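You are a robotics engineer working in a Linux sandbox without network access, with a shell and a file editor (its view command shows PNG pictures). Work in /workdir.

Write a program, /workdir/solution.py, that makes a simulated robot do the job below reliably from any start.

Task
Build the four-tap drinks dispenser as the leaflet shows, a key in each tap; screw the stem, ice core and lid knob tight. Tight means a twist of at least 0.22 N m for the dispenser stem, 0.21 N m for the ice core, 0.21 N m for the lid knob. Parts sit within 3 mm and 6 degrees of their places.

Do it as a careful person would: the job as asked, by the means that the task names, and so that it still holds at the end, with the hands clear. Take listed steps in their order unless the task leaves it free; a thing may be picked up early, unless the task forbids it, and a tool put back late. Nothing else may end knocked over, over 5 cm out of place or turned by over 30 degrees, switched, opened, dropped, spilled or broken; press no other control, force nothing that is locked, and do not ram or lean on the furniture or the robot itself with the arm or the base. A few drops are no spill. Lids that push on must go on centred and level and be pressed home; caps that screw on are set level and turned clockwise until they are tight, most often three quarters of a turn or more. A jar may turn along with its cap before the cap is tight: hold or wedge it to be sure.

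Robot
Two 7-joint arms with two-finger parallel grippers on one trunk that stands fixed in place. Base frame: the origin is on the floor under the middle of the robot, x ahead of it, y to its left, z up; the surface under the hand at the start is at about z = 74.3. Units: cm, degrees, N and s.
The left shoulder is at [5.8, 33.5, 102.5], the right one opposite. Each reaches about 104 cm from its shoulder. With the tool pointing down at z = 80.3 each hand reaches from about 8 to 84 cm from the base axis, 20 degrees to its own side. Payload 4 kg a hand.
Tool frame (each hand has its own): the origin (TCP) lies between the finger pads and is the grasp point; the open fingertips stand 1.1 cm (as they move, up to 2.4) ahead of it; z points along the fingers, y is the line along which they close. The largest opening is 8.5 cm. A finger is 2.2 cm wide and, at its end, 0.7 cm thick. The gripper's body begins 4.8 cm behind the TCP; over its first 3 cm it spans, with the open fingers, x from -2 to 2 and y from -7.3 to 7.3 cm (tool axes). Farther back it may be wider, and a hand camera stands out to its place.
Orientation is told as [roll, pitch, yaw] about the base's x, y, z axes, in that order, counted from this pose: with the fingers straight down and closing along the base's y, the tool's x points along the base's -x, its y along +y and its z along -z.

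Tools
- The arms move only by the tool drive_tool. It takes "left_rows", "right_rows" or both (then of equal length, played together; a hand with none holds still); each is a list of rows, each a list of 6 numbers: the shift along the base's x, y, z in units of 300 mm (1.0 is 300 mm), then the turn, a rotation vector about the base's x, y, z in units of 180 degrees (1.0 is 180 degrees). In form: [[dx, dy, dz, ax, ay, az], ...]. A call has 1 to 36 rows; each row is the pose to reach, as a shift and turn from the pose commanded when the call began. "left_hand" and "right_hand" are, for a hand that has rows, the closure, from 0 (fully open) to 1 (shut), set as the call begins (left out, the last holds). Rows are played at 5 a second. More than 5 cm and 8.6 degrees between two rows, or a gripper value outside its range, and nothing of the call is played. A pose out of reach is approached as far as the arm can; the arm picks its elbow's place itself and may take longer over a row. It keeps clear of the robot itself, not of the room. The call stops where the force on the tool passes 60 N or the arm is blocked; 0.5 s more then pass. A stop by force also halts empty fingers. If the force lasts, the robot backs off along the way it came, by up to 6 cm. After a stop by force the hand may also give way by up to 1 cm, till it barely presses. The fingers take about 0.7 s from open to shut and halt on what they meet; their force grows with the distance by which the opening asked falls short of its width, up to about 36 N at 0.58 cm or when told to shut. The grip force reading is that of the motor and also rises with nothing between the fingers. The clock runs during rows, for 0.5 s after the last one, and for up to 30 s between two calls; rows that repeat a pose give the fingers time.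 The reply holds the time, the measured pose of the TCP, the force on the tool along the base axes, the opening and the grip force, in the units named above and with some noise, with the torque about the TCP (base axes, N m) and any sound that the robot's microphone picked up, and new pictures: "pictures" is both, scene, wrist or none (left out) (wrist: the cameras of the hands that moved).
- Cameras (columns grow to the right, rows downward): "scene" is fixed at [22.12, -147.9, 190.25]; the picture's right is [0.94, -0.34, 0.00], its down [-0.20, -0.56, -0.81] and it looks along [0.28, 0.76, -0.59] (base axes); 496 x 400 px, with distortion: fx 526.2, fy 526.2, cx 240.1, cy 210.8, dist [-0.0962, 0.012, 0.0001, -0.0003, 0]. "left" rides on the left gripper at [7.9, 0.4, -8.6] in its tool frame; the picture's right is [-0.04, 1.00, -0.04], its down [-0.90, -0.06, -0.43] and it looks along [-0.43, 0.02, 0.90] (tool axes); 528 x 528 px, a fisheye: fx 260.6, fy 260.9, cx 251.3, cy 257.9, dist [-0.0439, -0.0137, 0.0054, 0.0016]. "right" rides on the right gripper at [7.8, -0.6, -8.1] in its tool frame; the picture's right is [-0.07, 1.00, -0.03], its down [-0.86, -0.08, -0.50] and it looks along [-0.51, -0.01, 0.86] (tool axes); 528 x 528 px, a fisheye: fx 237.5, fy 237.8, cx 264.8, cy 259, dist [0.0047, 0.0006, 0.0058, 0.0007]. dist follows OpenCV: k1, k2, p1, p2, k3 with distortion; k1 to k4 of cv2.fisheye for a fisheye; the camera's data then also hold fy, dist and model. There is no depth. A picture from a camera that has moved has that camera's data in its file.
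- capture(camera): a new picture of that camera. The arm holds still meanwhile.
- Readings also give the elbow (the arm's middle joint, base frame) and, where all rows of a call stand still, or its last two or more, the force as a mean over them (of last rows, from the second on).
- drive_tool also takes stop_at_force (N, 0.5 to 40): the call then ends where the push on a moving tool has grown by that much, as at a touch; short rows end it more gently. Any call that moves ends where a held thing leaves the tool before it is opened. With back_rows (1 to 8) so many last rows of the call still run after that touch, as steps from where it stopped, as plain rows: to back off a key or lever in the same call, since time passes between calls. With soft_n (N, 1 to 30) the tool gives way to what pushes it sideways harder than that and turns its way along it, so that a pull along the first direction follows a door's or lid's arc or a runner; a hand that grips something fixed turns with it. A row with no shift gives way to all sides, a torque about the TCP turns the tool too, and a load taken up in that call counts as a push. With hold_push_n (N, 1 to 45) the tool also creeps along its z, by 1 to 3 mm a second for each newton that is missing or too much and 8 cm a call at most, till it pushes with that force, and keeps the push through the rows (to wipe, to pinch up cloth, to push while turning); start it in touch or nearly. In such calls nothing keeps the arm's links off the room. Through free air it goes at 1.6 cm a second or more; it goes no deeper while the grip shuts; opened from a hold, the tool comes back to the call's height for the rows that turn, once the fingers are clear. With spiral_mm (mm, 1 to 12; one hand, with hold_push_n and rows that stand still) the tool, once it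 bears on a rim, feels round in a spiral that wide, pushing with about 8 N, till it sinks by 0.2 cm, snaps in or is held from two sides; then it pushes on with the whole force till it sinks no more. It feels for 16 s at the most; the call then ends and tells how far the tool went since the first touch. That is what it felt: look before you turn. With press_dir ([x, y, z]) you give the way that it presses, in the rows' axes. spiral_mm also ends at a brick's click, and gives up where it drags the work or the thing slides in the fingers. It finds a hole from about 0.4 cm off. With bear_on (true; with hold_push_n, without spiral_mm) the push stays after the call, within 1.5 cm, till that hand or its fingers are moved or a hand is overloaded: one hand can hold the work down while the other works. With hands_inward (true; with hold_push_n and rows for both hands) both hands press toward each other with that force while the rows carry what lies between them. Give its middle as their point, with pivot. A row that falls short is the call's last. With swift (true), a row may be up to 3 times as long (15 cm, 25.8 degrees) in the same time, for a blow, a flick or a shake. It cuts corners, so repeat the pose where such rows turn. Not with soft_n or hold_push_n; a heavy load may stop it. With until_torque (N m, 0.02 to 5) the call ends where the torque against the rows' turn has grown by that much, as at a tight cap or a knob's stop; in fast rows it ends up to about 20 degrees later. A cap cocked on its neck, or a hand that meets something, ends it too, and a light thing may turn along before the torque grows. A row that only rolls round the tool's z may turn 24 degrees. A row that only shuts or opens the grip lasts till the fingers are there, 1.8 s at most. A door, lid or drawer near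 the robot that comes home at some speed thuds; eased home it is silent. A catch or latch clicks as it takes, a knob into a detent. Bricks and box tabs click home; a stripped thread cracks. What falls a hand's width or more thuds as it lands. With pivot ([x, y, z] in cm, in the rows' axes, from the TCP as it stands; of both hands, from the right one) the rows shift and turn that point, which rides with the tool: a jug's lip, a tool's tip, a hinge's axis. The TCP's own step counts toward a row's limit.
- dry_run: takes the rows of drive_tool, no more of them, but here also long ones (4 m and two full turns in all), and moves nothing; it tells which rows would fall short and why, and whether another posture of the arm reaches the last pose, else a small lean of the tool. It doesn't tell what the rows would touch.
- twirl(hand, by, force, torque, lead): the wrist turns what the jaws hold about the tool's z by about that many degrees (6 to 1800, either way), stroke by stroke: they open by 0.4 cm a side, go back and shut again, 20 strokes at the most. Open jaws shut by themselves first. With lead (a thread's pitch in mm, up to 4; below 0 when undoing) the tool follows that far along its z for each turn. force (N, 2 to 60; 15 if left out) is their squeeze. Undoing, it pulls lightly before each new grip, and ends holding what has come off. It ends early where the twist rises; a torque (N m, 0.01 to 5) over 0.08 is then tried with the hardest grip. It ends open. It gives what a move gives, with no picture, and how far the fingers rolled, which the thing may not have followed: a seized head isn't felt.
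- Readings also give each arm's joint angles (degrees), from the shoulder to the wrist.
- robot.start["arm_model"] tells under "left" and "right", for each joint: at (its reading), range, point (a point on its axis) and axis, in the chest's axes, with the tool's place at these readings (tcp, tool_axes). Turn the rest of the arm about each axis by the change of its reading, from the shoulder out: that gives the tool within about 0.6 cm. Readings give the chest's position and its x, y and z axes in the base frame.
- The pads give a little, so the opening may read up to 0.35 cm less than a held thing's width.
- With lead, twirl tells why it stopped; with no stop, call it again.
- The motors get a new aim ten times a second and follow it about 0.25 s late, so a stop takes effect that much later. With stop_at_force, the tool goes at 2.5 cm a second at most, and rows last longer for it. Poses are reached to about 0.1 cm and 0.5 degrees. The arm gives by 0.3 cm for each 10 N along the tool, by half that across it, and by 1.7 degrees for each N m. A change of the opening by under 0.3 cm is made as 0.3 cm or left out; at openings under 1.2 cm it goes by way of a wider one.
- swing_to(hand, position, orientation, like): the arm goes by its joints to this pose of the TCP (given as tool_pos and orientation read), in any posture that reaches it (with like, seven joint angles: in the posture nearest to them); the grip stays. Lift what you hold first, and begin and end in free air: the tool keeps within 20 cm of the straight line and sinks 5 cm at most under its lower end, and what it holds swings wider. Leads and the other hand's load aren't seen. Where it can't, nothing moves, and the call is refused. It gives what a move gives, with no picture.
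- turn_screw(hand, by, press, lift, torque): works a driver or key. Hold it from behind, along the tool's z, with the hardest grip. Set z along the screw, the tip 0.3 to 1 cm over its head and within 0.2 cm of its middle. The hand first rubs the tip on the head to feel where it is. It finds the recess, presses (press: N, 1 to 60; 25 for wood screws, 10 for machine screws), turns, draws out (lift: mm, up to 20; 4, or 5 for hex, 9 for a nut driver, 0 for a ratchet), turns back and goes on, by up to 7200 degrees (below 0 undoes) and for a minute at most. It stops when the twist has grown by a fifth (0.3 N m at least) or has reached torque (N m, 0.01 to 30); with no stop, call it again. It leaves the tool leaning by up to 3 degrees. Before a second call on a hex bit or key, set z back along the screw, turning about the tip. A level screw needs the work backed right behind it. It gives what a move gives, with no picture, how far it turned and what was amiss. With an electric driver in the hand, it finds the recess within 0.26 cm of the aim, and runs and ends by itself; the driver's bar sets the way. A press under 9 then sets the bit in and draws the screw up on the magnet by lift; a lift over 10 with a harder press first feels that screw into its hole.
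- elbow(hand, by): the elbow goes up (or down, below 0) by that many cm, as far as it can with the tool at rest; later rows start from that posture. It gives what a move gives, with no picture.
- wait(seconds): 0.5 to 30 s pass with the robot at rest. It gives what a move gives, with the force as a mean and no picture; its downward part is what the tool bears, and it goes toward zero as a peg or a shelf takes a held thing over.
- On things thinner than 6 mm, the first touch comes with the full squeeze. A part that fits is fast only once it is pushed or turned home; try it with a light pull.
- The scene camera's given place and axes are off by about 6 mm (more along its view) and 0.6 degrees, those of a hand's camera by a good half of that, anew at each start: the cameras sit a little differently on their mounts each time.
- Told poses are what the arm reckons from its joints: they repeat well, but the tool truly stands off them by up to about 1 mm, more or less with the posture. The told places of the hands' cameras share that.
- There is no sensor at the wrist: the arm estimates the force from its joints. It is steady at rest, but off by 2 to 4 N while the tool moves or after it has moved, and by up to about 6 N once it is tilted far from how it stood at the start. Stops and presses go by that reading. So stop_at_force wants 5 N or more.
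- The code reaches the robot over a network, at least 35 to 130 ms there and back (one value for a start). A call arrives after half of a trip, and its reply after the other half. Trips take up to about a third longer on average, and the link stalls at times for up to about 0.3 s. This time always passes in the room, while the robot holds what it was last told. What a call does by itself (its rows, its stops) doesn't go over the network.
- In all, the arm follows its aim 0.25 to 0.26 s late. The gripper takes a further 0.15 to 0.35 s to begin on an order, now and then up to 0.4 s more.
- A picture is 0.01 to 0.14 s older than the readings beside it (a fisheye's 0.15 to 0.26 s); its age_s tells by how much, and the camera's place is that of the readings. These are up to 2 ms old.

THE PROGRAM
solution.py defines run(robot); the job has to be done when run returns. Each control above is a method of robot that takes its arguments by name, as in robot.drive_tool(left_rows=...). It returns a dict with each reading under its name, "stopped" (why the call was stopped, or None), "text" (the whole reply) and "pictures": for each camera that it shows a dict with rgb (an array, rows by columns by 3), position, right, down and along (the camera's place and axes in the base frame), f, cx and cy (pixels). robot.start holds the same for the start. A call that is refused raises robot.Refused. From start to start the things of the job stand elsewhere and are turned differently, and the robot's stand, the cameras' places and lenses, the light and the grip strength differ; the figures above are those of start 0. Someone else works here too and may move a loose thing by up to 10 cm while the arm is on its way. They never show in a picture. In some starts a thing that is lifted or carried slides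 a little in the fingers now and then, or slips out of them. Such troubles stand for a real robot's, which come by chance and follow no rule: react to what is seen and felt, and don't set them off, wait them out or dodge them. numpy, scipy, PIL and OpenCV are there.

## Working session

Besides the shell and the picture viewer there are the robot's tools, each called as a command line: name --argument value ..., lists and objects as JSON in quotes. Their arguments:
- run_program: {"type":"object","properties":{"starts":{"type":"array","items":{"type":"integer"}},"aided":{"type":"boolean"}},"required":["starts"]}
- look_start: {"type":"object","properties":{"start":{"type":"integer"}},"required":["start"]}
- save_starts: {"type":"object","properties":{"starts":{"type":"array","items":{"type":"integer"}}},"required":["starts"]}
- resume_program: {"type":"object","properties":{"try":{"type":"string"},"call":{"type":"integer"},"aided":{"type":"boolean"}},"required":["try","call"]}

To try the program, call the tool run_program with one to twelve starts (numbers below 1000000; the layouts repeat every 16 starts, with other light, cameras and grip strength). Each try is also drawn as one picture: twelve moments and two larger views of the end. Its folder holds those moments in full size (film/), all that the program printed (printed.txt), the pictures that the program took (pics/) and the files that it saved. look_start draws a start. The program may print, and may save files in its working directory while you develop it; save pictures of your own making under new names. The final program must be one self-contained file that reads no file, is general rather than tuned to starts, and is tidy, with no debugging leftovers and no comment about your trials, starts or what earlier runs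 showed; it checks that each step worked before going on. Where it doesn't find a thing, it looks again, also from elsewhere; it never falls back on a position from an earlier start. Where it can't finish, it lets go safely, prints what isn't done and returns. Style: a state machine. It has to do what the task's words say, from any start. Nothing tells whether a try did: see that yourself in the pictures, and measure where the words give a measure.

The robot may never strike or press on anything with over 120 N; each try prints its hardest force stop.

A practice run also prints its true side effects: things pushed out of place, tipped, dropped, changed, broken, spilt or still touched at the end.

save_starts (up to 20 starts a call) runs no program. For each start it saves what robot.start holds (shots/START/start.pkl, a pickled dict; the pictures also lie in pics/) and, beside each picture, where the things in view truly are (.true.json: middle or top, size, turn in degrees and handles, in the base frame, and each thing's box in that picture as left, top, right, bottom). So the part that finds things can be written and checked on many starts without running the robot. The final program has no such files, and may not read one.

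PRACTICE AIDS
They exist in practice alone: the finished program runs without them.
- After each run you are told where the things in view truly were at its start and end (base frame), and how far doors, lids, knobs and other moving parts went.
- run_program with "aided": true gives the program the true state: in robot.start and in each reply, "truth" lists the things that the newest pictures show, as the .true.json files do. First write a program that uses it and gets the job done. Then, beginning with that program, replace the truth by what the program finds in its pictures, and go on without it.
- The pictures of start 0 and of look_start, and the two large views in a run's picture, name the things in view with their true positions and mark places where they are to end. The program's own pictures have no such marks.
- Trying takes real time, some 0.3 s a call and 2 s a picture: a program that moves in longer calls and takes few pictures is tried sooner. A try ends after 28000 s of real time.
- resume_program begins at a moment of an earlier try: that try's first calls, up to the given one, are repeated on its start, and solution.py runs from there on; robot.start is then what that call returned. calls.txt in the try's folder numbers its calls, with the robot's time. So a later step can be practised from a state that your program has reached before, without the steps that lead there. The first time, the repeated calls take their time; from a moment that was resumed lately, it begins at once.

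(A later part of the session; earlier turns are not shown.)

run_program --starts '[116,117,118,119,120,121,122,123,124,125,126,127]'

```text
start 116: the program ran to its end; ended at 1275 s after 384 calls; force stops 0; side effects: none; picture: runs/071_start116/film.png
truly, at the start (base frame, cm): dispenser foot middle [74.2, -16.2, 77.3], turned -76.0 degrees; drip pan middle [87.4, 4.6, 75.3], turned -88.0 degrees; drip grid middle [66.7, 21.2, 75.7], turned -94.0 degrees; tap ring middle [74.4, -32.5, 76.4], turned -57.0 degrees; tap key middle [53.9, -22.1, 76.8], turned 174.0 degrees; tap key middle [54.4, -26.5, 76.8], turned -87.0 degrees; tap key middle [54.9, -30.9, 76.8], turned 76.0 degrees; tap key middle [55.5, -35.3, 76.8], turned -109.0 degrees; rubber seal middle [55.8, -0.1, 75.8], turned 50.0 degrees; glass globe middle [90.6, 26.2, 78.7], turned -91.0 degrees; strainer ring middle [63.1, -48.1, 75.3], turned -85.0 degrees; dispenser lid middle [77.9, -47.6, 76.4], turned -72.0 degrees; dispenser stem middle [63.7, -0.4, 80.5], turned -100.0 degrees; ice core middle [63.4, -37.9, 80.7], turned -94.0 degrees; lid knob middle [61.1, -25.4, 76.1], turned -43.0 degrees; key block middle [54.7, -28.7, 75.4], turned -83.0 degrees
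truly, at the end (base frame, cm): dispenser foot middle [54.1, -62.0, 77.3], turned -136.0 degrees; drip pan middle [54.1, -62.1, 76.9], turned -88.0 degrees; drip grid middle [54.1, -62.0, 77.6], turned -136.0 degrees; tap ring middle [54.1, -62.0, 86.4], turned -99.0 degrees; tap key middle [47.0, -60.9, 88.3], turned -98.0 degrees; tap key middle [53.0, -69.0, 88.3], turned -10.0 degrees; glass globe middle [54.1, -62.1, 92.9], turned 168.0 degrees; strainer ring middle [54.1, -62.0, 90.0], turned -94.0 degrees; dispenser lid middle [54.1, -62.1, 98.5], turned -84.0 degrees; dispenser stem middle [54.1, -62.0, 84.7], turned 134.0 degrees; ice core middle [54.1, -62.0, 95.4], turned 110.0 degrees; lid knob middle [54.1, -62.0, 102.0], turned 82.0 degrees
seal, lower: it caught on the way down
key, grasp: the fingers did not close on it
key, approach: it is not where it was
key, approach: it is not where it was
key, grasp: the fingers did not close on it
The dispenser is built.

start 117: the program ran to its end; ended at 980 s after 328 calls; force stops 0; side effects: none; picture: runs/071_start117/film.png
truly, at the start (base frame, cm): dispenser foot middle [75.6, -14.2, 76.5], turned -90.0 degrees; drip pan middle [80.4, 3.4, 74.5], turned -102.0 degrees; drip grid middle [72.1, -35.5, 74.9], turned -71.0 degrees; tap ring middle [67.3, 15.4, 75.5], turned -67.0 degrees; tap key middle [50.9, -30.7, 75.9], turned -79.0 degrees; tap key middle [50.6, -35.0, 75.9], turned -1.0 degrees; tap key middle [50.3, -39.3, 75.9], turned -157.0 degrees; tap key middle [49.9, -43.6, 75.9], turned 95.0 degrees; rubber seal middle [62.2, -16.0, 75.1], turned -69.0 degrees; glass globe middle [91.3, 17.2, 77.8], turned -89.0 degrees; strainer ring middle [49.6, -55.0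, 74.5], turned -142.0 degrees; dispenser lid middle [74.7, -53.9, 75.6], turned -84.0 degrees; dispenser stem middle [58.5, 4.8, 79.5], turned -122.0 degrees; ice core middle [58.4, -41.3, 79.7], turned -91.0 degrees; lid knob middle [58.0, -22.1, 75.2], turned -94.0 degrees; key block middle [50.4, -37.1, 74.6], turned -94.0 degrees
truly, at the end (base frame, cm): drip pan middle [58.1, -2.9, 76.0], turned -132.0 degrees; drip grid middle [58.2, -2.9, 76.7], turned -45.0 degrees; tap ring middle [58.1, -3.0, 85.2], turned -100.0 degrees; tap key middle [64.9, -4.1, 87.2], turned -100.0 degrees; tap key middle [57.0, -9.8, 87.2], turned -10.0 degrees; tap key middle [51.3, -1.8, 87.2], turned -98.0 degrees; rubber seal middle [58.1, -3.0, 87.3], turned -77.0 degrees; glass globe middle [58.1, -2.9, 91.6], turned -144.0 degrees; strainer ring middle [58.1, -2.9, 88.8], turned -84.0 degrees; dispenser lid middle [58.1, -2.9, 97.0], turned -40.0 degrees; dispenser stem middle [58.1, -2.9, 83.7], turned -139.0 degrees; ice core middle [58.1, -2.9, 94.0], turned -112.0 degrees; lid knob middle [58.1, -2.9, 100.4], turned -13.0 degrees
foot, approach: it is not where it was
lid, lower: it caught on the way down
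The dispenser is built.

start 118: the program ran to its end; ended at 980 s after 312 calls; force stops 0; side effects: none; picture: runs/071_start118/film.png
truly, at the start (base frame, cm): dispenser foot middle [66.3, -27.9, 76.8], turned -64.0 degrees; drip pan middle [84.1, -6.8, 74.9], turned -109.0 degrees; drip grid middle [69.3, -48.7, 75.2], turned -86.0 degrees; tap ring middle [71.7, 9.2, 75.9], turned -48.0 degrees; tap key middle [54.0, -34.9, 76.3], turned -80.0 degrees; tap key middle [53.1, -39.0, 76.3], turned -136.0 degrees; tap key middle [52.1, -43.1, 76.3], turned -77.0 degrees; tap key middle [51.2, -47.3, 76.3], turned -49.0 degrees; rubber seal middle [69.6, -15.0, 75.5], turned -106.0 degrees; glass globe middle [90.9, 9.0, 78.1], turned -75.0 degrees; strainer ring middle [56.6, -59.4, 74.9], turned -81.0 degrees; dispenser lid middle [69.3, -64.1, 75.9], turned -85.0 degrees; dispenser stem middle [65.7, -4.3, 79.8], turned -109.0 degrees; ice core middle [57.8, -49.1, 80.0], turned -106.0 degrees; lid knob middle [59.4, -44.6, 75.6], turned -134.0 degrees; key block middle [52.6, -41.1, 75.0], turned -103.0 degrees
truly, at the end (base frame, cm): drip pan middle [66.3, -27.9, 76.4], turned -140.0 degrees; drip grid middle [66.4, -27.8, 77.0], turned -75.0 degrees; tap ring middle [66.3, -27.9, 85.3], turned -80.0 degrees; tap key middle [59.7, -29.1, 87.2], turned -79.0 degrees; tap key middle [67.5, -34.5, 87.2], turned -167.0 degrees; tap key middle [72.9, -26.7, 87.2], turned -76.0 degrees; tap key middle [65.1, -21.4, 87.2], turned 10.0 degrees; rubber seal middle [66.4, -27.9, 87.4], turned -127.0 degrees; glass globe middle [66.3, -27.9, 91.6], turned -113.0 degrees; strainer ring middle [66.3, -27.9, 88.8], turned -56.0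 degrees; dispenser lid middle [66.4, -27.9, 96.8], turned -55.0 degrees; dispenser stem middle [66.3, -27.9, 83.8], turned 77.0 degrees; ice core middle [66.3, -27.9, 93.9], turned 63.0 degrees; lid knob middle [66.3, -27.9, 100.1], turned -63.0 degrees; key block middle [52.6, -41.1, 75.0], turned -103.0 degrees
drip grid, lift: it slipped out of the fingers
tap ring, approach: it is not where it was
seal, lower: it caught on the way down
The dispenser is built.

start 119: the program ran to its end; ended at 1043 s after 364 calls; force stops 0; side effects: none; picture: runs/071_start119/film.png
truly, at the start (base frame, cm): dispenser foot middle [70.7, -12.2, 77.5], turned -86.0 degrees; drip pan middle [76.2, 5.4, 75.6], turned -79.0 degrees; drip grid middle [65.4, 23.0, 76.0], turned -98.0 degrees; tap ring middle [76.9, -29.8, 76.6], turned -59.0 degrees; tap key middle [57.3, -20.9, 77.0], turned 100.0 degrees; tap key middle [58.0, -25.1, 77.0], turned 107.0 degrees; tap key middle [58.7, -29.3, 77.0], turned -14.0 degrees; tap key middle [59.5, -33.6, 77.0], turned -63.0 degrees; rubber seal middle [58.1, -2.6, 76.1], turned 59.0 degrees; glass globe middle [84.8, 27.5, 78.9], turned -74.0 degrees; strainer ring middle [54.9, -44.5, 75.6], turned -58.0 degrees; dispenser lid middle [78.2, -46.4, 76.7], turned -92.0 degrees; dispenser stem middle [62.6, 9.7, 80.6], turned -94.0 degrees; ice core middle [65.2, -37.2, 80.8], turned -125.0 degrees; lid knob middle [65.9, -24.0, 76.3], turned -88.0 degrees; key block middle [58.4, -27.2, 75.7], turned -80.0 degrees
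truly, at the end (base frame, cm): drip pan middle [58.1, -60.9, 77.1], turned -139.0 degrees; drip grid middle [58.2, -61.1, 77.8], turned -137.0 degrees; tap ring middle [58.2, -61.0, 86.2], turned -83.0 degrees; tap key middle [58.9, -67.9, 88.1], turned 7.0 degrees; tap key middle [57.4, -54.3, 88.1], turned 8.0 degrees; tap key middle [51.4, -61.8, 88.1], turned -86.0 degrees; tap key middle [64.9, -60.3, 88.1], turned -83.0 degrees; glass globe middle [58.2, -61.0, 92.5], turned -175.0 degrees; strainer ring middle [58.2, -61.0, 89.7], turned -73.0 degrees; dispenser lid middle [58.1, -60.9, 97.9], turned -79.0 degrees; dispenser stem middle [58.1, -61.0, 84.7], turned 138.0 degrees; ice core middle [58.1, -61.0, 94.9], turned 88.0 degrees; lid knob middle [58.1, -61.0, 101.3], turned -27.0 degrees
seal, lower: it caught on the way down
seal, lower: it caught on the way down
seal, lower: it caught on the way down
seal, lower: it caught on the way down
strainer, lower: it caught on the way down
lid, lower: it caught on the way down
lid, lower: it caught on the way down
lid, lower: it caught on the way down
lid, lower: it caught on the way down
lid, lower: it caught on the way down
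lid, aim: the ice core is not where it was
The dispenser is built.

start 120: the program ran to its end; ended at 958 s after 312 calls; force stops 0; side effects: none; picture: runs/071_start120/film.png
truly, at the start (base frame, cm): dispenser foot middle [67.3, 0.7, 76.0], turned -98.0 degrees; drip pan middle [89.7, 20.7, 74.0], turned -83.0 degrees; drip grid middle [85.1, -16.3, 74.4], turned -54.0 degrees; tap ring middle [87.5, -34.6, 75.1], turned -16.0 degrees; tap key middle [60.5, -10.9, 75.5], turned -159.0 degrees; tap key middle [61.2, -15.2, 75.5], turned -59.0 degrees; tap key middle [61.9, -19.6, 75.5], turned 23.0 degrees; tap key middle [62.6, -23.9, 75.5], turned -173.0 degrees; rubber seal middle [54.9, 14.7, 74.6], turned 91.0 degrees; glass globe middle [75.0, 43.8, 77.4], turned -77.0 degrees; strainer ring middle [73.6, -38.6, 74.0], turned -77.0 degrees; dispenser lid middle [58.1, 33.9, 75.1], turned -52.0 degrees; dispenser stem middle [59.5, 22.3, 79.2], turned -86.0 degrees; ice core middle [69.2, -23.6, 79.3], turned -96.0 degrees; lid knob middle [67.6, -11.3, 74.8], turned -75.0 degrees; seal rest middle [55.1, 14.6, 73.8], turned -97.0 degrees
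truly, at the end (base frame, cm): drip pan middle [57.1, 2.0, 75.6], turned -144.0 degrees; drip grid middle [57.0, 2.1, 76.3], turned -15.0 degrees; tap ring middle [57.0, 2.0, 85.0], turned 23.0 degrees; tap key middle [59.8, -4.5, 86.9], turned -157.0 degrees; tap key middle [63.5, 4.7, 86.9], turned -68.0 degrees; tap key middle [50.5, -0.8, 86.9], turned 114.0 degrees; tap key middle [54.3, 8.5, 86.9], turned -155.0 degrees; glass globe middle [57.0, 2.0, 91.5], turned -130.0 degrees; strainer ring middle [57.0, 2.1, 88.6], turned -35.0 degrees; dispenser lid middle [57.0, 1.9, 97.0], turned -84.0 degrees; dispenser stem middle [57.0, 2.0, 83.4], turned 124.0 degrees; ice core middle [57.0, 2.0, 93.9], turned 113.0 degrees; lid knob middle [57.0, 2.0, 100.4], turned -95.0 degrees
seal, lower: it caught on the way down
seal, lower: it caught on the way down
seal, lower: it caught on the way down
The dispenser is built.

start 121: the program ran to its end; ended at 1041 s after 273 calls; force stops 0; side effects: none; picture: runs/071_start121/film.png
truly, at the start (base frame, cm): dispenser foot middle [74.4, -22.0, 77.3], turned -91.0 degrees; drip pan middle [82.2, 2.7, 75.2], turned -69.0 degrees; drip grid middle [71.3, -60.8, 75.6], turned -101.0 degrees; tap ring middle [67.9, 13.9, 76.3], turned -52.0 degrees; tap key middle [51.1, -31.7, 76.7], turned 82.0 degrees; tap key middle [50.2, -36.1, 76.7], turned 3.0 degrees; tap key middle [49.2, -40.5, 76.7], turned -153.0 degrees; tap key middle [48.3, -44.8, 76.7], turned 175.0 degrees; rubber seal middle [60.2, -15.6, 75.8], turned 65.0 degrees; glass globe middle [84.9, 23.0, 78.7], turned -84.0 degrees; strainer ring middle [55.7, -57.4, 75.2], turned -145.0 degrees; dispenser lid middle [68.8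, -40.9, 76.4], turned -108.0 degrees; dispenser stem middle [65.3, -1.1, 80.4], turned -108.0 degrees; ice core middle [55.1, -48.7, 80.6], turned -94.0 degrees; lid knob middle [50.7, -26.0, 76.0], turned -57.0 degrees; key block middle [49.7, -38.3, 75.3], turned -102.0 degrees
truly, at the end (base frame, cm): drip pan middle [64.9, -29.0, 76.8], turned -84.0 degrees; drip grid middle [64.9, -29.1, 77.5], turned -75.0 degrees; tap ring middle [64.9, -28.9, 86.3], turned -89.0 degrees; tap key middle [72.1, -28.8, 88.3], turned 89.0 degrees; tap key middle [65.0, -36.0, 88.3], turned -2.0 degrees; tap key middle [57.8, -29.0, 88.3], turned -90.0 degrees; tap key middle [64.9, -21.8, 88.3], turned 179.0 degrees; rubber seal middle [65.0, -29.0, 88.4], turned 69.0 degrees; glass globe middle [84.9, 23.0, 78.7], turned -84.0 degrees; strainer ring middle [55.7, -57.4, 75.2], turned -145.0 degrees; dispenser lid middle [76.5, -45.9, 76.4], turned -113.0 degrees; dispenser stem middle [64.9, -29.0, 84.7], turned 107.0 degrees; ice core middle [55.1, -48.7, 80.6], turned -94.0 degrees; lid knob middle [50.7, -26.0, 76.0], turned -57.0 degrees; key block middle [49.7, -38.3, 75.3], turned -102.0 degrees
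key, lower: it caught on the way down
seal, lower: it caught on the way down
seal, aim: it is no longer in the fingers
Not done: seal, globe, ice core, strainer, lid, knob

start 122: the program ran to its end; ended at 951 s after 330 calls; force stops 0; side effects: none; picture: runs/071_start122/film.png
truly, at the start (base frame, cm): dispenser foot middle [71.6, -12.6, 75.8], turned -107.0 degrees; drip pan middle [81.0, 3.2, 73.8], turned -91.0 degrees; drip grid middle [75.5, -34.8, 74.2], turned -99.0 degrees; tap ring middle [64.7, 21.2, 74.9], turned -72.0 degrees; tap key middle [56.3, -31.0, 75.2], turned -140.0 degrees; tap key middle [55.3, -35.1, 75.2], turned -1.0 degrees; tap key middle [54.4, -39.2, 75.2], turned 43.0 degrees; tap key middle [53.5, -43.3, 75.2], turned 102.0 degrees; rubber seal middle [54.8, -6.1, 74.5], turned 79.0 degrees; glass globe middle [84.2, 23.7, 77.1], turned -123.0 degrees; strainer ring middle [60.4, -57.7, 73.8], turned -54.0 degrees; dispenser lid middle [77.1, -54.2, 74.9], turned -94.0 degrees; dispenser stem middle [66.2, 1.0, 78.7], turned -119.0 degrees; ice core middle [64.8, -45.3, 78.9], turned -74.0 degrees; lid knob middle [61.3, -34.6, 74.6], turned -80.0 degrees; key block middle [54.9, -37.1, 73.9], turned -103.0 degrees
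truly, at the end (base frame, cm): drip pan middle [63.8, -17.1, 75.3], turned -123.0 degrees; drip grid middle [63.9, -17.0, 76.0], turned -41.0 degrees; tap ring middle [63.8, -17.1, 84.3], turned -97.0 degrees; tap key middle [57.2, -16.3, 86.2], turned -97.0 degrees; tap key middle [63.0, -23.8, 86.2], turned -7.0 degrees; tap key middle [70.5, -18.0, 86.2], turned 82.0 degrees; tap key middle [64.6, -10.5, 86.2], turned 174.0 degrees; rubber seal middle [63.9, -17.1, 86.3], turned 54.0 degrees; glass globe middle [63.8, -17.1, 90.5], turned -167.0 degrees; strainer ring middle [63.8, -17.1, 87.7], turned -17.0 degrees; dispenser lid middle [63.9, -17.1, 95.7], turned -71.0 degrees; dispenser stem middle [63.9, -17.1, 82.8], turned 68.0 degrees; ice core middle [63.9, -17.1, 92.8], turned 110.0 degrees; lid knob middle [63.9, -17.1, 99.0], turned -12.0 degrees
drip grid, approach: it is not where it was
key, lower: it caught on the way down
seal, lower: it caught on the way down
seal, lower: it caught on the way down
seal, lower: it caught on the way down
globe, lower: it caught on the way down
The dispenser is built.

start 123: the program ran to its end; ended at 1104 s after 347 calls; force stops 0; side effects: none; picture: runs/071_start123/film.png
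truly, at the start (base frame, cm): dispenser foot middle [70.2, -11.1, 77.1], turned -98.0 degrees; drip pan middle [75.9, -31.0, 75.2], turned -84.0 degrees; drip grid middle [74.1, 4.7, 75.5], turned -112.0 degrees; tap ring middle [67.3, 27.8, 76.2], turned -15.0 degrees; tap key middle [50.4, -28.8, 76.6], turned 171.0 degrees; tap key middle [51.2, -32.9, 76.6], turned -22.0 degrees; tap key middle [52.0, -37.1, 76.6], turned 106.0 degrees; tap key middle [52.8, -41.2, 76.6], turned -135.0 degrees; rubber seal middle [57.6, -7.6, 75.8], turned 114.0 degrees; glass globe middle [90.7, 18.6, 78.4], turned -113.0 degrees; strainer ring middle [63.1, -57.5, 75.2], turned -83.0 degrees; dispenser lid middle [76.0, -47.0, 76.3], turned -79.0 degrees; dispenser stem middle [63.3, -0.5, 80.1], turned -78.0 degrees; ice core middle [60.1, -43.0, 80.3], turned -59.0 degrees; lid knob middle [53.4, -15.6, 75.9], turned -81.0 degrees; seal rest middle [57.7, -7.8, 75.0], turned -70.0 degrees
truly, at the end (base frame, cm): drip pan middle [65.0, -22.9, 76.7], turned -84.0 degrees; drip grid middle [65.1, -22.9, 77.3], turned -122.0 degrees; tap ring middle [65.0, -22.9, 85.7], turned -37.0 degrees; tap key middle [59.6, -18.9, 87.6], turned -127.0 degrees; tap key middle [60.9, -28.3, 87.6], turned -37.0 degrees; tap key middle [69.0, -17.5, 87.6], turned 145.0 degrees; tap key middle [70.3, -27.0, 87.6], turned -127.0 degrees; rubber seal middle [65.0, -22.9, 87.7], turned 94.0 degrees; glass globe middle [64.9, -23.0, 91.9], turned -145.0 degrees; strainer ring middle [65.0, -22.9, 89.2], turned -59.0 degrees; dispenser lid middle [65.0, -23.0, 97.2], turned -55.0 degrees; dispenser stem middle [65.0, -22.9, 84.1], turned 48.0 degrees; ice core middle [65.0, -22.9, 94.3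], turned 55.0 degrees; lid knob middle [65.0, -22.9, 100.5], turned 99.0 degrees
foot, lift: it slipped out of the fingers
seal, lower: it caught on the way down
The dispenser is built.

start 124: the program ran to its end; ended at 979 s after 326 calls; force stops 0; side effects: none; picture: runs/071_start124/film.png
truly, at the start (base frame, cm): dispenser foot middle [76.1, -17.6, 75.7], turned -75.0 degrees; drip pan middle [82.7, -1.0, 73.9], turned -100.0 degrees; drip grid middle [77.8, -37.2, 74.2], turned -89.0 degrees; tap ring middle [70.9, 21.9, 74.9], turned -76.0 degrees; tap key middle [56.2, -19.9, 75.2], turned -21.0 degrees; tap key middle [55.0, -23.9, 75.2], turned -159.0 degrees; tap key middle [53.8, -27.9, 75.2], turned 134.0 degrees; tap key middle [52.7, -31.9, 75.2], turned 109.0 degrees; rubber seal middle [60.4, -9.6, 74.4], turned 99.0 degrees; glass globe middle [89.2, 21.3, 77.0], turned -144.0 degrees; strainer ring middle [54.5, -51.3, 73.9], turned -92.0 degrees; dispenser lid middle [76.2, -52.0, 74.9], turned -101.0 degrees; dispenser stem middle [68.0, -0.9, 78.7], turned -95.0 degrees; ice core middle [63.0, -40.5, 78.9], turned -100.0 degrees; lid knob middle [61.8, -32.8, 74.6], turned -93.0 degrees; key block middle [54.4, -25.9, 73.9], turned -106.0 degrees
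truly, at the end (base frame, cm): dispenser foot middle [58.1, -53.0, 75.7], turned -91.0 degrees; drip pan middle [58.0, -53.0, 75.3], turned -71.0 degrees; drip grid middle [58.1, -53.1, 76.0], turned -105.0 degrees; tap ring middle [58.1, -53.0, 84.2], turned -111.0 degrees; tap key middle [55.7, -59.2, 86.1], turned 160.0 degrees; tap key middle [51.9, -50.6, 86.1], turned 70.0 degrees; tap key middle [64.2, -55.3, 86.1], turned 70.0 degrees; glass globe middle [58.0, -52.9, 90.4], turned 149.0 degrees; strainer ring middle [58.1, -53.1, 87.6], turned -89.0 degrees; dispenser lid middle [58.0, -53.0, 95.6], turned -99.0 degrees; dispenser stem middle [58.1, -53.0, 82.7], turned 148.0 degrees; ice core middle [58.1, -53.0, 92.7], turned 160.0 degrees; lid knob middle [58.1, -53.0, 98.8], turned -74.0 degrees
The dispenser is built.

start 125: the program ran to its end; ended at 886 s after 300 calls; force stops 0; side effects: none; picture: runs/071_start125/film.png
truly, at the start (base frame, cm): dispenser foot middle [65.3, -27.9, 75.9], turned -84.0 degrees; drip pan middle [80.5, -10.5, 73.8], turned -96.0 degrees; drip grid middle [70.8, -52.1, 74.2], turned -93.0 degrees; tap ring middle [67.1, 7.6, 74.9], turned -39.0 degrees; tap key middle [47.5, -33.3, 75.3], turned 179.0 degrees; tap key middle [47.1, -37.7, 75.3], turned -150.0 degrees; tap key middle [46.7, -42.2, 75.3], turned -115.0 degrees; tap key middle [46.2, -46.7, 75.3], turned -157.0 degrees; rubber seal middle [54.4, -21.0, 74.5], turned 86.0 degrees; glass globe middle [89.7, 6.8, 77.3], turned -107.0 degrees; strainer ring middle [47.2, -57.8, 73.8], turned -92.0 degrees; dispenser lid middle [69.0, -69.4, 75.0], turned -115.0 degrees; dispenser stem middle [60.0, -7.9, 79.1], turned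 -104.0 degrees; ice core middle [53.0, -49.1, 79.3], turned -102.0 degrees; lid knob middle [56.6, -44.4, 74.6], turned -80.0 degrees; seal rest middle [54.1, -21.1, 73.6], turned -85.0 degrees
truly, at the end (base frame, cm): drip pan middle [65.1, -30.9, 75.4], turned -67.0 degrees; drip grid middle [65.1, -30.8, 76.1], turned -75.0 degrees; tap ring middle [65.1, -31.0, 85.0], turned -36.0 degrees; tap key middle [60.9, -36.7, 87.0], turned 144.0 degrees; tap key middle [69.3, -25.2, 87.0], turned 143.0 degrees; tap key middle [70.9, -35.2, 87.0], turned -126.0 degrees; tap key middle [59.3, -26.7, 87.0], turned -128.0 degrees; rubber seal middle [65.0, -31.0, 87.1], turned 66.0 degrees; glass globe middle [65.0, -30.8, 91.6], turned -146.0 degrees; strainer ring middle [65.0, -31.0, 88.7], turned -57.0 degrees; dispenser lid middle [65.1, -30.8, 97.2], turned -86.0 degrees; dispenser stem middle [65.0, -30.9, 83.4], turned 142.0 degrees; ice core middle [65.0, -30.9, 94.1], turned 127.0 degrees; lid knob middle [65.0, -30.9, 100.8], turned 58.0 degrees; key block middle [47.0, -40.0, 73.9], turned -95.0 degrees
key, lower: it caught on the way down
seal, lower: it caught on the way down
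globe, lower: it caught on the way down
The dispenser is built.

start 126: the program ran to its end; ended at 907 s after 303 calls; force stops 0; side effects: none; picture: runs/071_start126/film.png
truly, at the start (base frame, cm): dispenser foot middle [73.9, -24.3, 77.0], turned -76.0 degrees; drip pan middle [90.3, -5.2, 75.1], turned -117.0 degrees; drip grid middle [70.6, -42.0, 75.4], turned -90.0 degrees; tap ring middle [69.4, 13.3, 76.1], turned -42.0 degrees; tap key middle [51.3, -30.6, 76.5], turned 80.0 degrees; tap key middle [50.4, -34.7, 76.5], turned -92.0 degrees; tap key middle [49.5, -38.9, 76.5], turned 88.0 degrees; tap key middle [48.6, -43.1, 76.5], turned -79.0 degrees; rubber seal middle [52.7, -21.1, 75.6], turned 51.0 degrees; glass globe middle [91.6, 9.5, 78.3], turned -108.0 degrees; strainer ring middle [54.0, -54.9, 75.1], turned -133.0 degrees; dispenser lid middle [73.2, -57.5, 76.1], turned -90.0 degrees; dispenser stem middle [66.6, -1.4, 80.0], turned -105.0 degrees; ice core middle [60.2, -43.4, 80.2], turned -84.0 degrees; lid knob middle [61.6, -32.3, 75.8], turned -91.0 degrees; seal rest middle [52.7, -20.9, 74.8], turned -125.0 degrees
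truly, at the end (base frame, cm): drip pan middle [63.0, -13.9, 76.6], turned -87.0 degrees; drip grid middle [63.1, -14.0, 77.2], turned -60.0 degrees; tap ring middle [63.0, -13.9, 85.7], turned -94.0 degrees; tap key middle [69.8, -14.4, 87.6], turned 86.0 degrees; tap key middle [56.3, -13.5, 87.6], turned -95.0 degrees; tap key middle [62.6, -20.7, 87.6], turned -4.0 degrees; tap key middle [63.5, -7.2, 87.6], turned -2.0 degrees; rubber seal middle [63.0, -13.9, 87.7], turned 13.0 degrees; glass globe middle [63.0, -13.9, 92.0], turned -143.0 degrees; strainer ring middle [63.1, -13.8, 89.2], turned -88.0 degrees; dispenser lid middle [63.0, -13.9, 97.3], turned -39.0 degrees; dispenser stem middle [63.0, -13.9, 84.1], turned 179.0 degrees; ice core middle [63.0, -13.9, 94.3], turned -158.0 degrees; lid knob middle [63.0, -13.9, 100.6], turned 95.0 degrees; key block middle [49.9, -36.8, 75.2], turned -102.0 degrees
seal, lower: it caught on the way down
strainer, lower: it caught on the way down
The dispenser is built.

start 127: the program ran to its end; ended at 914 s after 309 calls; force stops 0; side effects: none; picture: runs/071_start127/film.png
truly, at the start (base frame, cm): dispenser foot middle [64.4, -30.3, 76.7], turned -118.0 degrees; drip pan middle [75.1, -7.9, 74.8], turned -101.0 degrees; drip grid middle [67.4, -50.3, 75.2], turned -111.0 degrees; tap ring middle [66.3, 7.5, 75.8], turned -68.0 degrees; tap key middle [46.7, -39.5, 76.2], turned 32.0 degrees; tap key middle [45.9, -43.6, 76.2], turned -111.0 degrees; tap key middle [45.2, -47.7, 76.2], turned 3.0 degrees; tap key middle [44.5, -51.8, 76.2], turned -22.0 degrees; rubber seal middle [56.6, -14.7, 75.4], turned 68.0 degrees; glass globe middle [85.3, 9.9, 78.0], turned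 -73.0 degrees; strainer ring middle [49.8, -62.5, 74.8], turned -134.0 degrees; dispenser lid middle [64.2, -67.3, 75.9], turned -115.0 degrees; dispenser stem middle [56.6, -5.1, 79.7], turned -117.0 degrees; ice core middle [51.4, -53.3, 79.9], turned -110.0 degrees; lid knob middle [59.1, -41.0, 75.6], turned -83.0 degrees; key block middle [45.6, -45.6, 74.9], turned -100.0 degrees
truly, at the end (base frame, cm): drip pan middle [65.2, -29.0, 76.3], turned -118.0 degrees; drip grid middle [65.3, -28.9, 76.9], turned -92.0 degrees; tap ring middle [65.2, -29.0, 85.2], turned -111.0 degrees; tap key middle [59.0, -26.6, 87.0], turned 69.0 degrees; tap key middle [71.4, -31.4, 87.0], turned -111.0 degrees; tap key middle [62.9, -35.2, 87.0], turned -22.0 degrees; tap key middle [67.5, -22.8, 87.0], turned -21.0 degrees; rubber seal middle [65.2, -29.0, 87.2], turned 47.0 degrees; glass globe middle [65.2, -29.0, 91.3], turned -95.0 degrees; strainer ring middle [65.2, -28.9, 88.6], turned -105.0 degrees; dispenser lid middle [65.3, -29.0, 96.5], turned -99.0 degrees; dispenser stem middle [65.2, -28.9, 83.6], turned -60.0 degrees; ice core middle [65.2, -28.9, 93.6], turned -39.0 degrees; lid knob middle [65.2, -28.9, 99.8], turned 169.0 degrees; key block middle [45.6, -45.6, 74.9], turned -100.0 degrees
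globe, grasp: the fingers met something
The dispenser is built.
```

```bash
cd /workdir/dev
ls ../runs/071_start121/pics/*.png | sed 's/.*\///; s/_.*//' | tr '\n' ' ' | cut -c200-520; echo; ls ../runs/071_start116/pics/*.png | sed 's/.*\///; s/_.*//' | tail -70 | tr '\n' ' '; echo; grep -n "def locate" -A14 src/40_fit.py; grep -n "def settle" -A14 src/40_fit.py
```

```text
 139 140 146 147 150 151 152 157 158 159 162 163 164 169 170 171 174 175 176 181 185 186 187 191 192 193 197 198 202 203 204 208 211 212 213 215 216 217 218 219 221 222 223 224 225 226 228 229 230 231 232 233 234 237 238 239 240 241 242 244 245 246 247 248 249 252 253 254 255 256 257 258 259 261 262 263 264 267 269 270 

290 293 297 298 299 300 301 302 303 305 306 308 311 312 313 314 316 317 318 321 322 323 324 325 326 328 329 330 331 334 337 339 340 341 344 345 346 350 351 354 355 356 361 362 363 364 365 366 370 371 372 377 378 381 382 383 390 391 394 395 396 425 426 427 428 429 435 436 437 438 
176:def locate(thing, views, others=()):
177-    """The best fit, in several views at once, of a thing that may also be higher, lower or tipped."""
178-    found = search([thing], views, shifts_within(1.05, 0.15, np.eye(3)), others)[0]
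179-    for _ in range(2):
180-        found = refine(found, views, np.array([0.5, 0.5, 0.5, 6, 6, 6]), others)
181-    return found
182-
183-
184-def level_or_cocked(lid, view):
185-    """The fit of a lid as it is given, unless the view shows clearly that one side rides on the rim."""
186-    guesses = [lid.moved(turned(lid.pose, 4 * heading(a), lid.at + 4.3 * heading(a - 90))) for a in range(0, 360, 30)]
187-    level, *cocked = [refine(guess, [view], np.array([0.2, 0.2, 0.3, 1, 1, 0]))
188-                      for guess in [lid] + search(guesses, [view], shifts_within(0.6, 0.07), keep=3)]
189-    return best(cocked) if best(cocked).match > level.match + 0.05 else lid
190-
167:def settle(thing, views, reach, others=()):
168-    """The best fit of a resting thing within a level distance of where it is believed to be."""
169-    step = 1.3 * min(np.linalg.norm(view.eye - thing.middle) / view.focal[0] for view in views)
170-    turns = thing.shape.turns * np.array([0, -0.5, 0.5]) if thing.shape.folds else [0]
171-    guesses = [thing.moved(turned(thing.pose, UP * angle)) for angle in turns]
172-    found = search(guesses, views, shifts_within(reach, step), others)[0]
173-    return refine(found, views, np.array([0.3, 0.3, 0, 0, 0, 3]), others)
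174-
175-
176-def locate(thing, views, others=()):
177-    """The best fit, in several views at once, of a thing that may also be higher, lower or tipped."""
178-    found = search([thing], views, shifts_within(1.05, 0.15, np.eye(3)), others)[0]
179-    for _ in range(2):
180-        found = refine(found, views, np.array([0.5, 0.5, 0.5, 6, 6, 6]), others)
181-    return found
```

```bash
cd /workdir/dev; ls; wc -l src/*; cmp ../solution.py final_071.py && echo same; cat p.py
```

```text
base.py
build.sh
cal0.py
cal1.py
ev.sh
exp.py
exp1.py
exp10.py
exp2.py
exp3.py
exp4.py
exp5.py
exp6.py
exp7.py
exp8.py
exp9.py
exp_slip.py
final_060.py
final_065.py
final_071.py
harness.py
ins.pkl
ins2.pkl
insp.pkl
kg.pkl
lab.py
lg.py
lint.py
mkx.sh
mount0.pkl
o1.txt
o2.txt
p.py
resume.py
s105.pkl
s105b.pkl
s92.pkl
s93.pkl
sol.py
src
src_048
src_054
src_055
src_065
src_071
sub.py
t_73.py
t_73b.py
t_73c.py
t_73d.py
t_aim.py
t_ax.py
t_bias.py
t_cal.py
t_cock.py
t_cock2.py
t_col.py
t_core.py
t_end.py
t_f.py
t_far.py
t_far2.py
t_far3.py
t_far4.py
t_find.py
t_flip.py
t_flip2.py
t_gz.py
t_in10.py
t_in11.py
t_in12.py
t_in13.py
t_in9.py
t_ins.py
t_ins2.py
t_ins3.py
t_ins4.py
t_ins5.py
t_ins6.py
t_ins7.py
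t_ins8.py
t_j2.py
t_j3.py
t_j4.py
t_jolt.py
t_key.py
t_kg.py
t_kg2.py
t_kg3.py
t_kg4.py
t_kg5.py
t_kn.py
t_ky.py
t_lay.py
t_lid.py
t_lid2.py
t_look.py
t_low.py
t_m.py
t_model.py
t_nud.py
t_off.py
t_ortho.py
t_plan.py
t_reg.py
t_reg2.py
t_row.py
t_s.py
t_sb.py
t_sc.py
t_seal.py
t_slot.py
t_st2.py
t_str.py
t_stray.py
t_syn.py
t_th.py
t_tot.py
t_w.py
t_x.py
t_x9.py
t_z.py
throws.py
tq.py
truth.py
v.py
vw.py
x_fast.py
x_lid.py
x_pan.py
x_screw.py
x_seal.py
x_slip.py
x_survey.py
x_where.py
xbase.py
   179 src/10_geometry.py
    92 src/20_camera.py
   188 src/30_shapes.py
   217 src/40_fit.py
   107 src/45_calibrate.py
   444 src/50_find.py
   240 src/60_arms.py
   386 src/70_plan.py
   518 src/80_machine.py
  2371 total
same
"""p.py run:call,call..: saved pictures of an unaided run"""
from lab import *
ims=[]
for a in sys.argv[1:]:
    run,ns=a.split(':')
    for n in ns.split(','):
        f=glob.glob(f"/workdir/runs/{run.replace('_','_start')}/pics/{int(n):03d}_*.png")[0]; im=cv2.imread(f)[...,::-1].copy()
        cv2.putText(im,f"{run}:{n}",(4,14),0,.45,(255,255,0)); ims.append(im)
show(ims,min(4,len(ims)))
```

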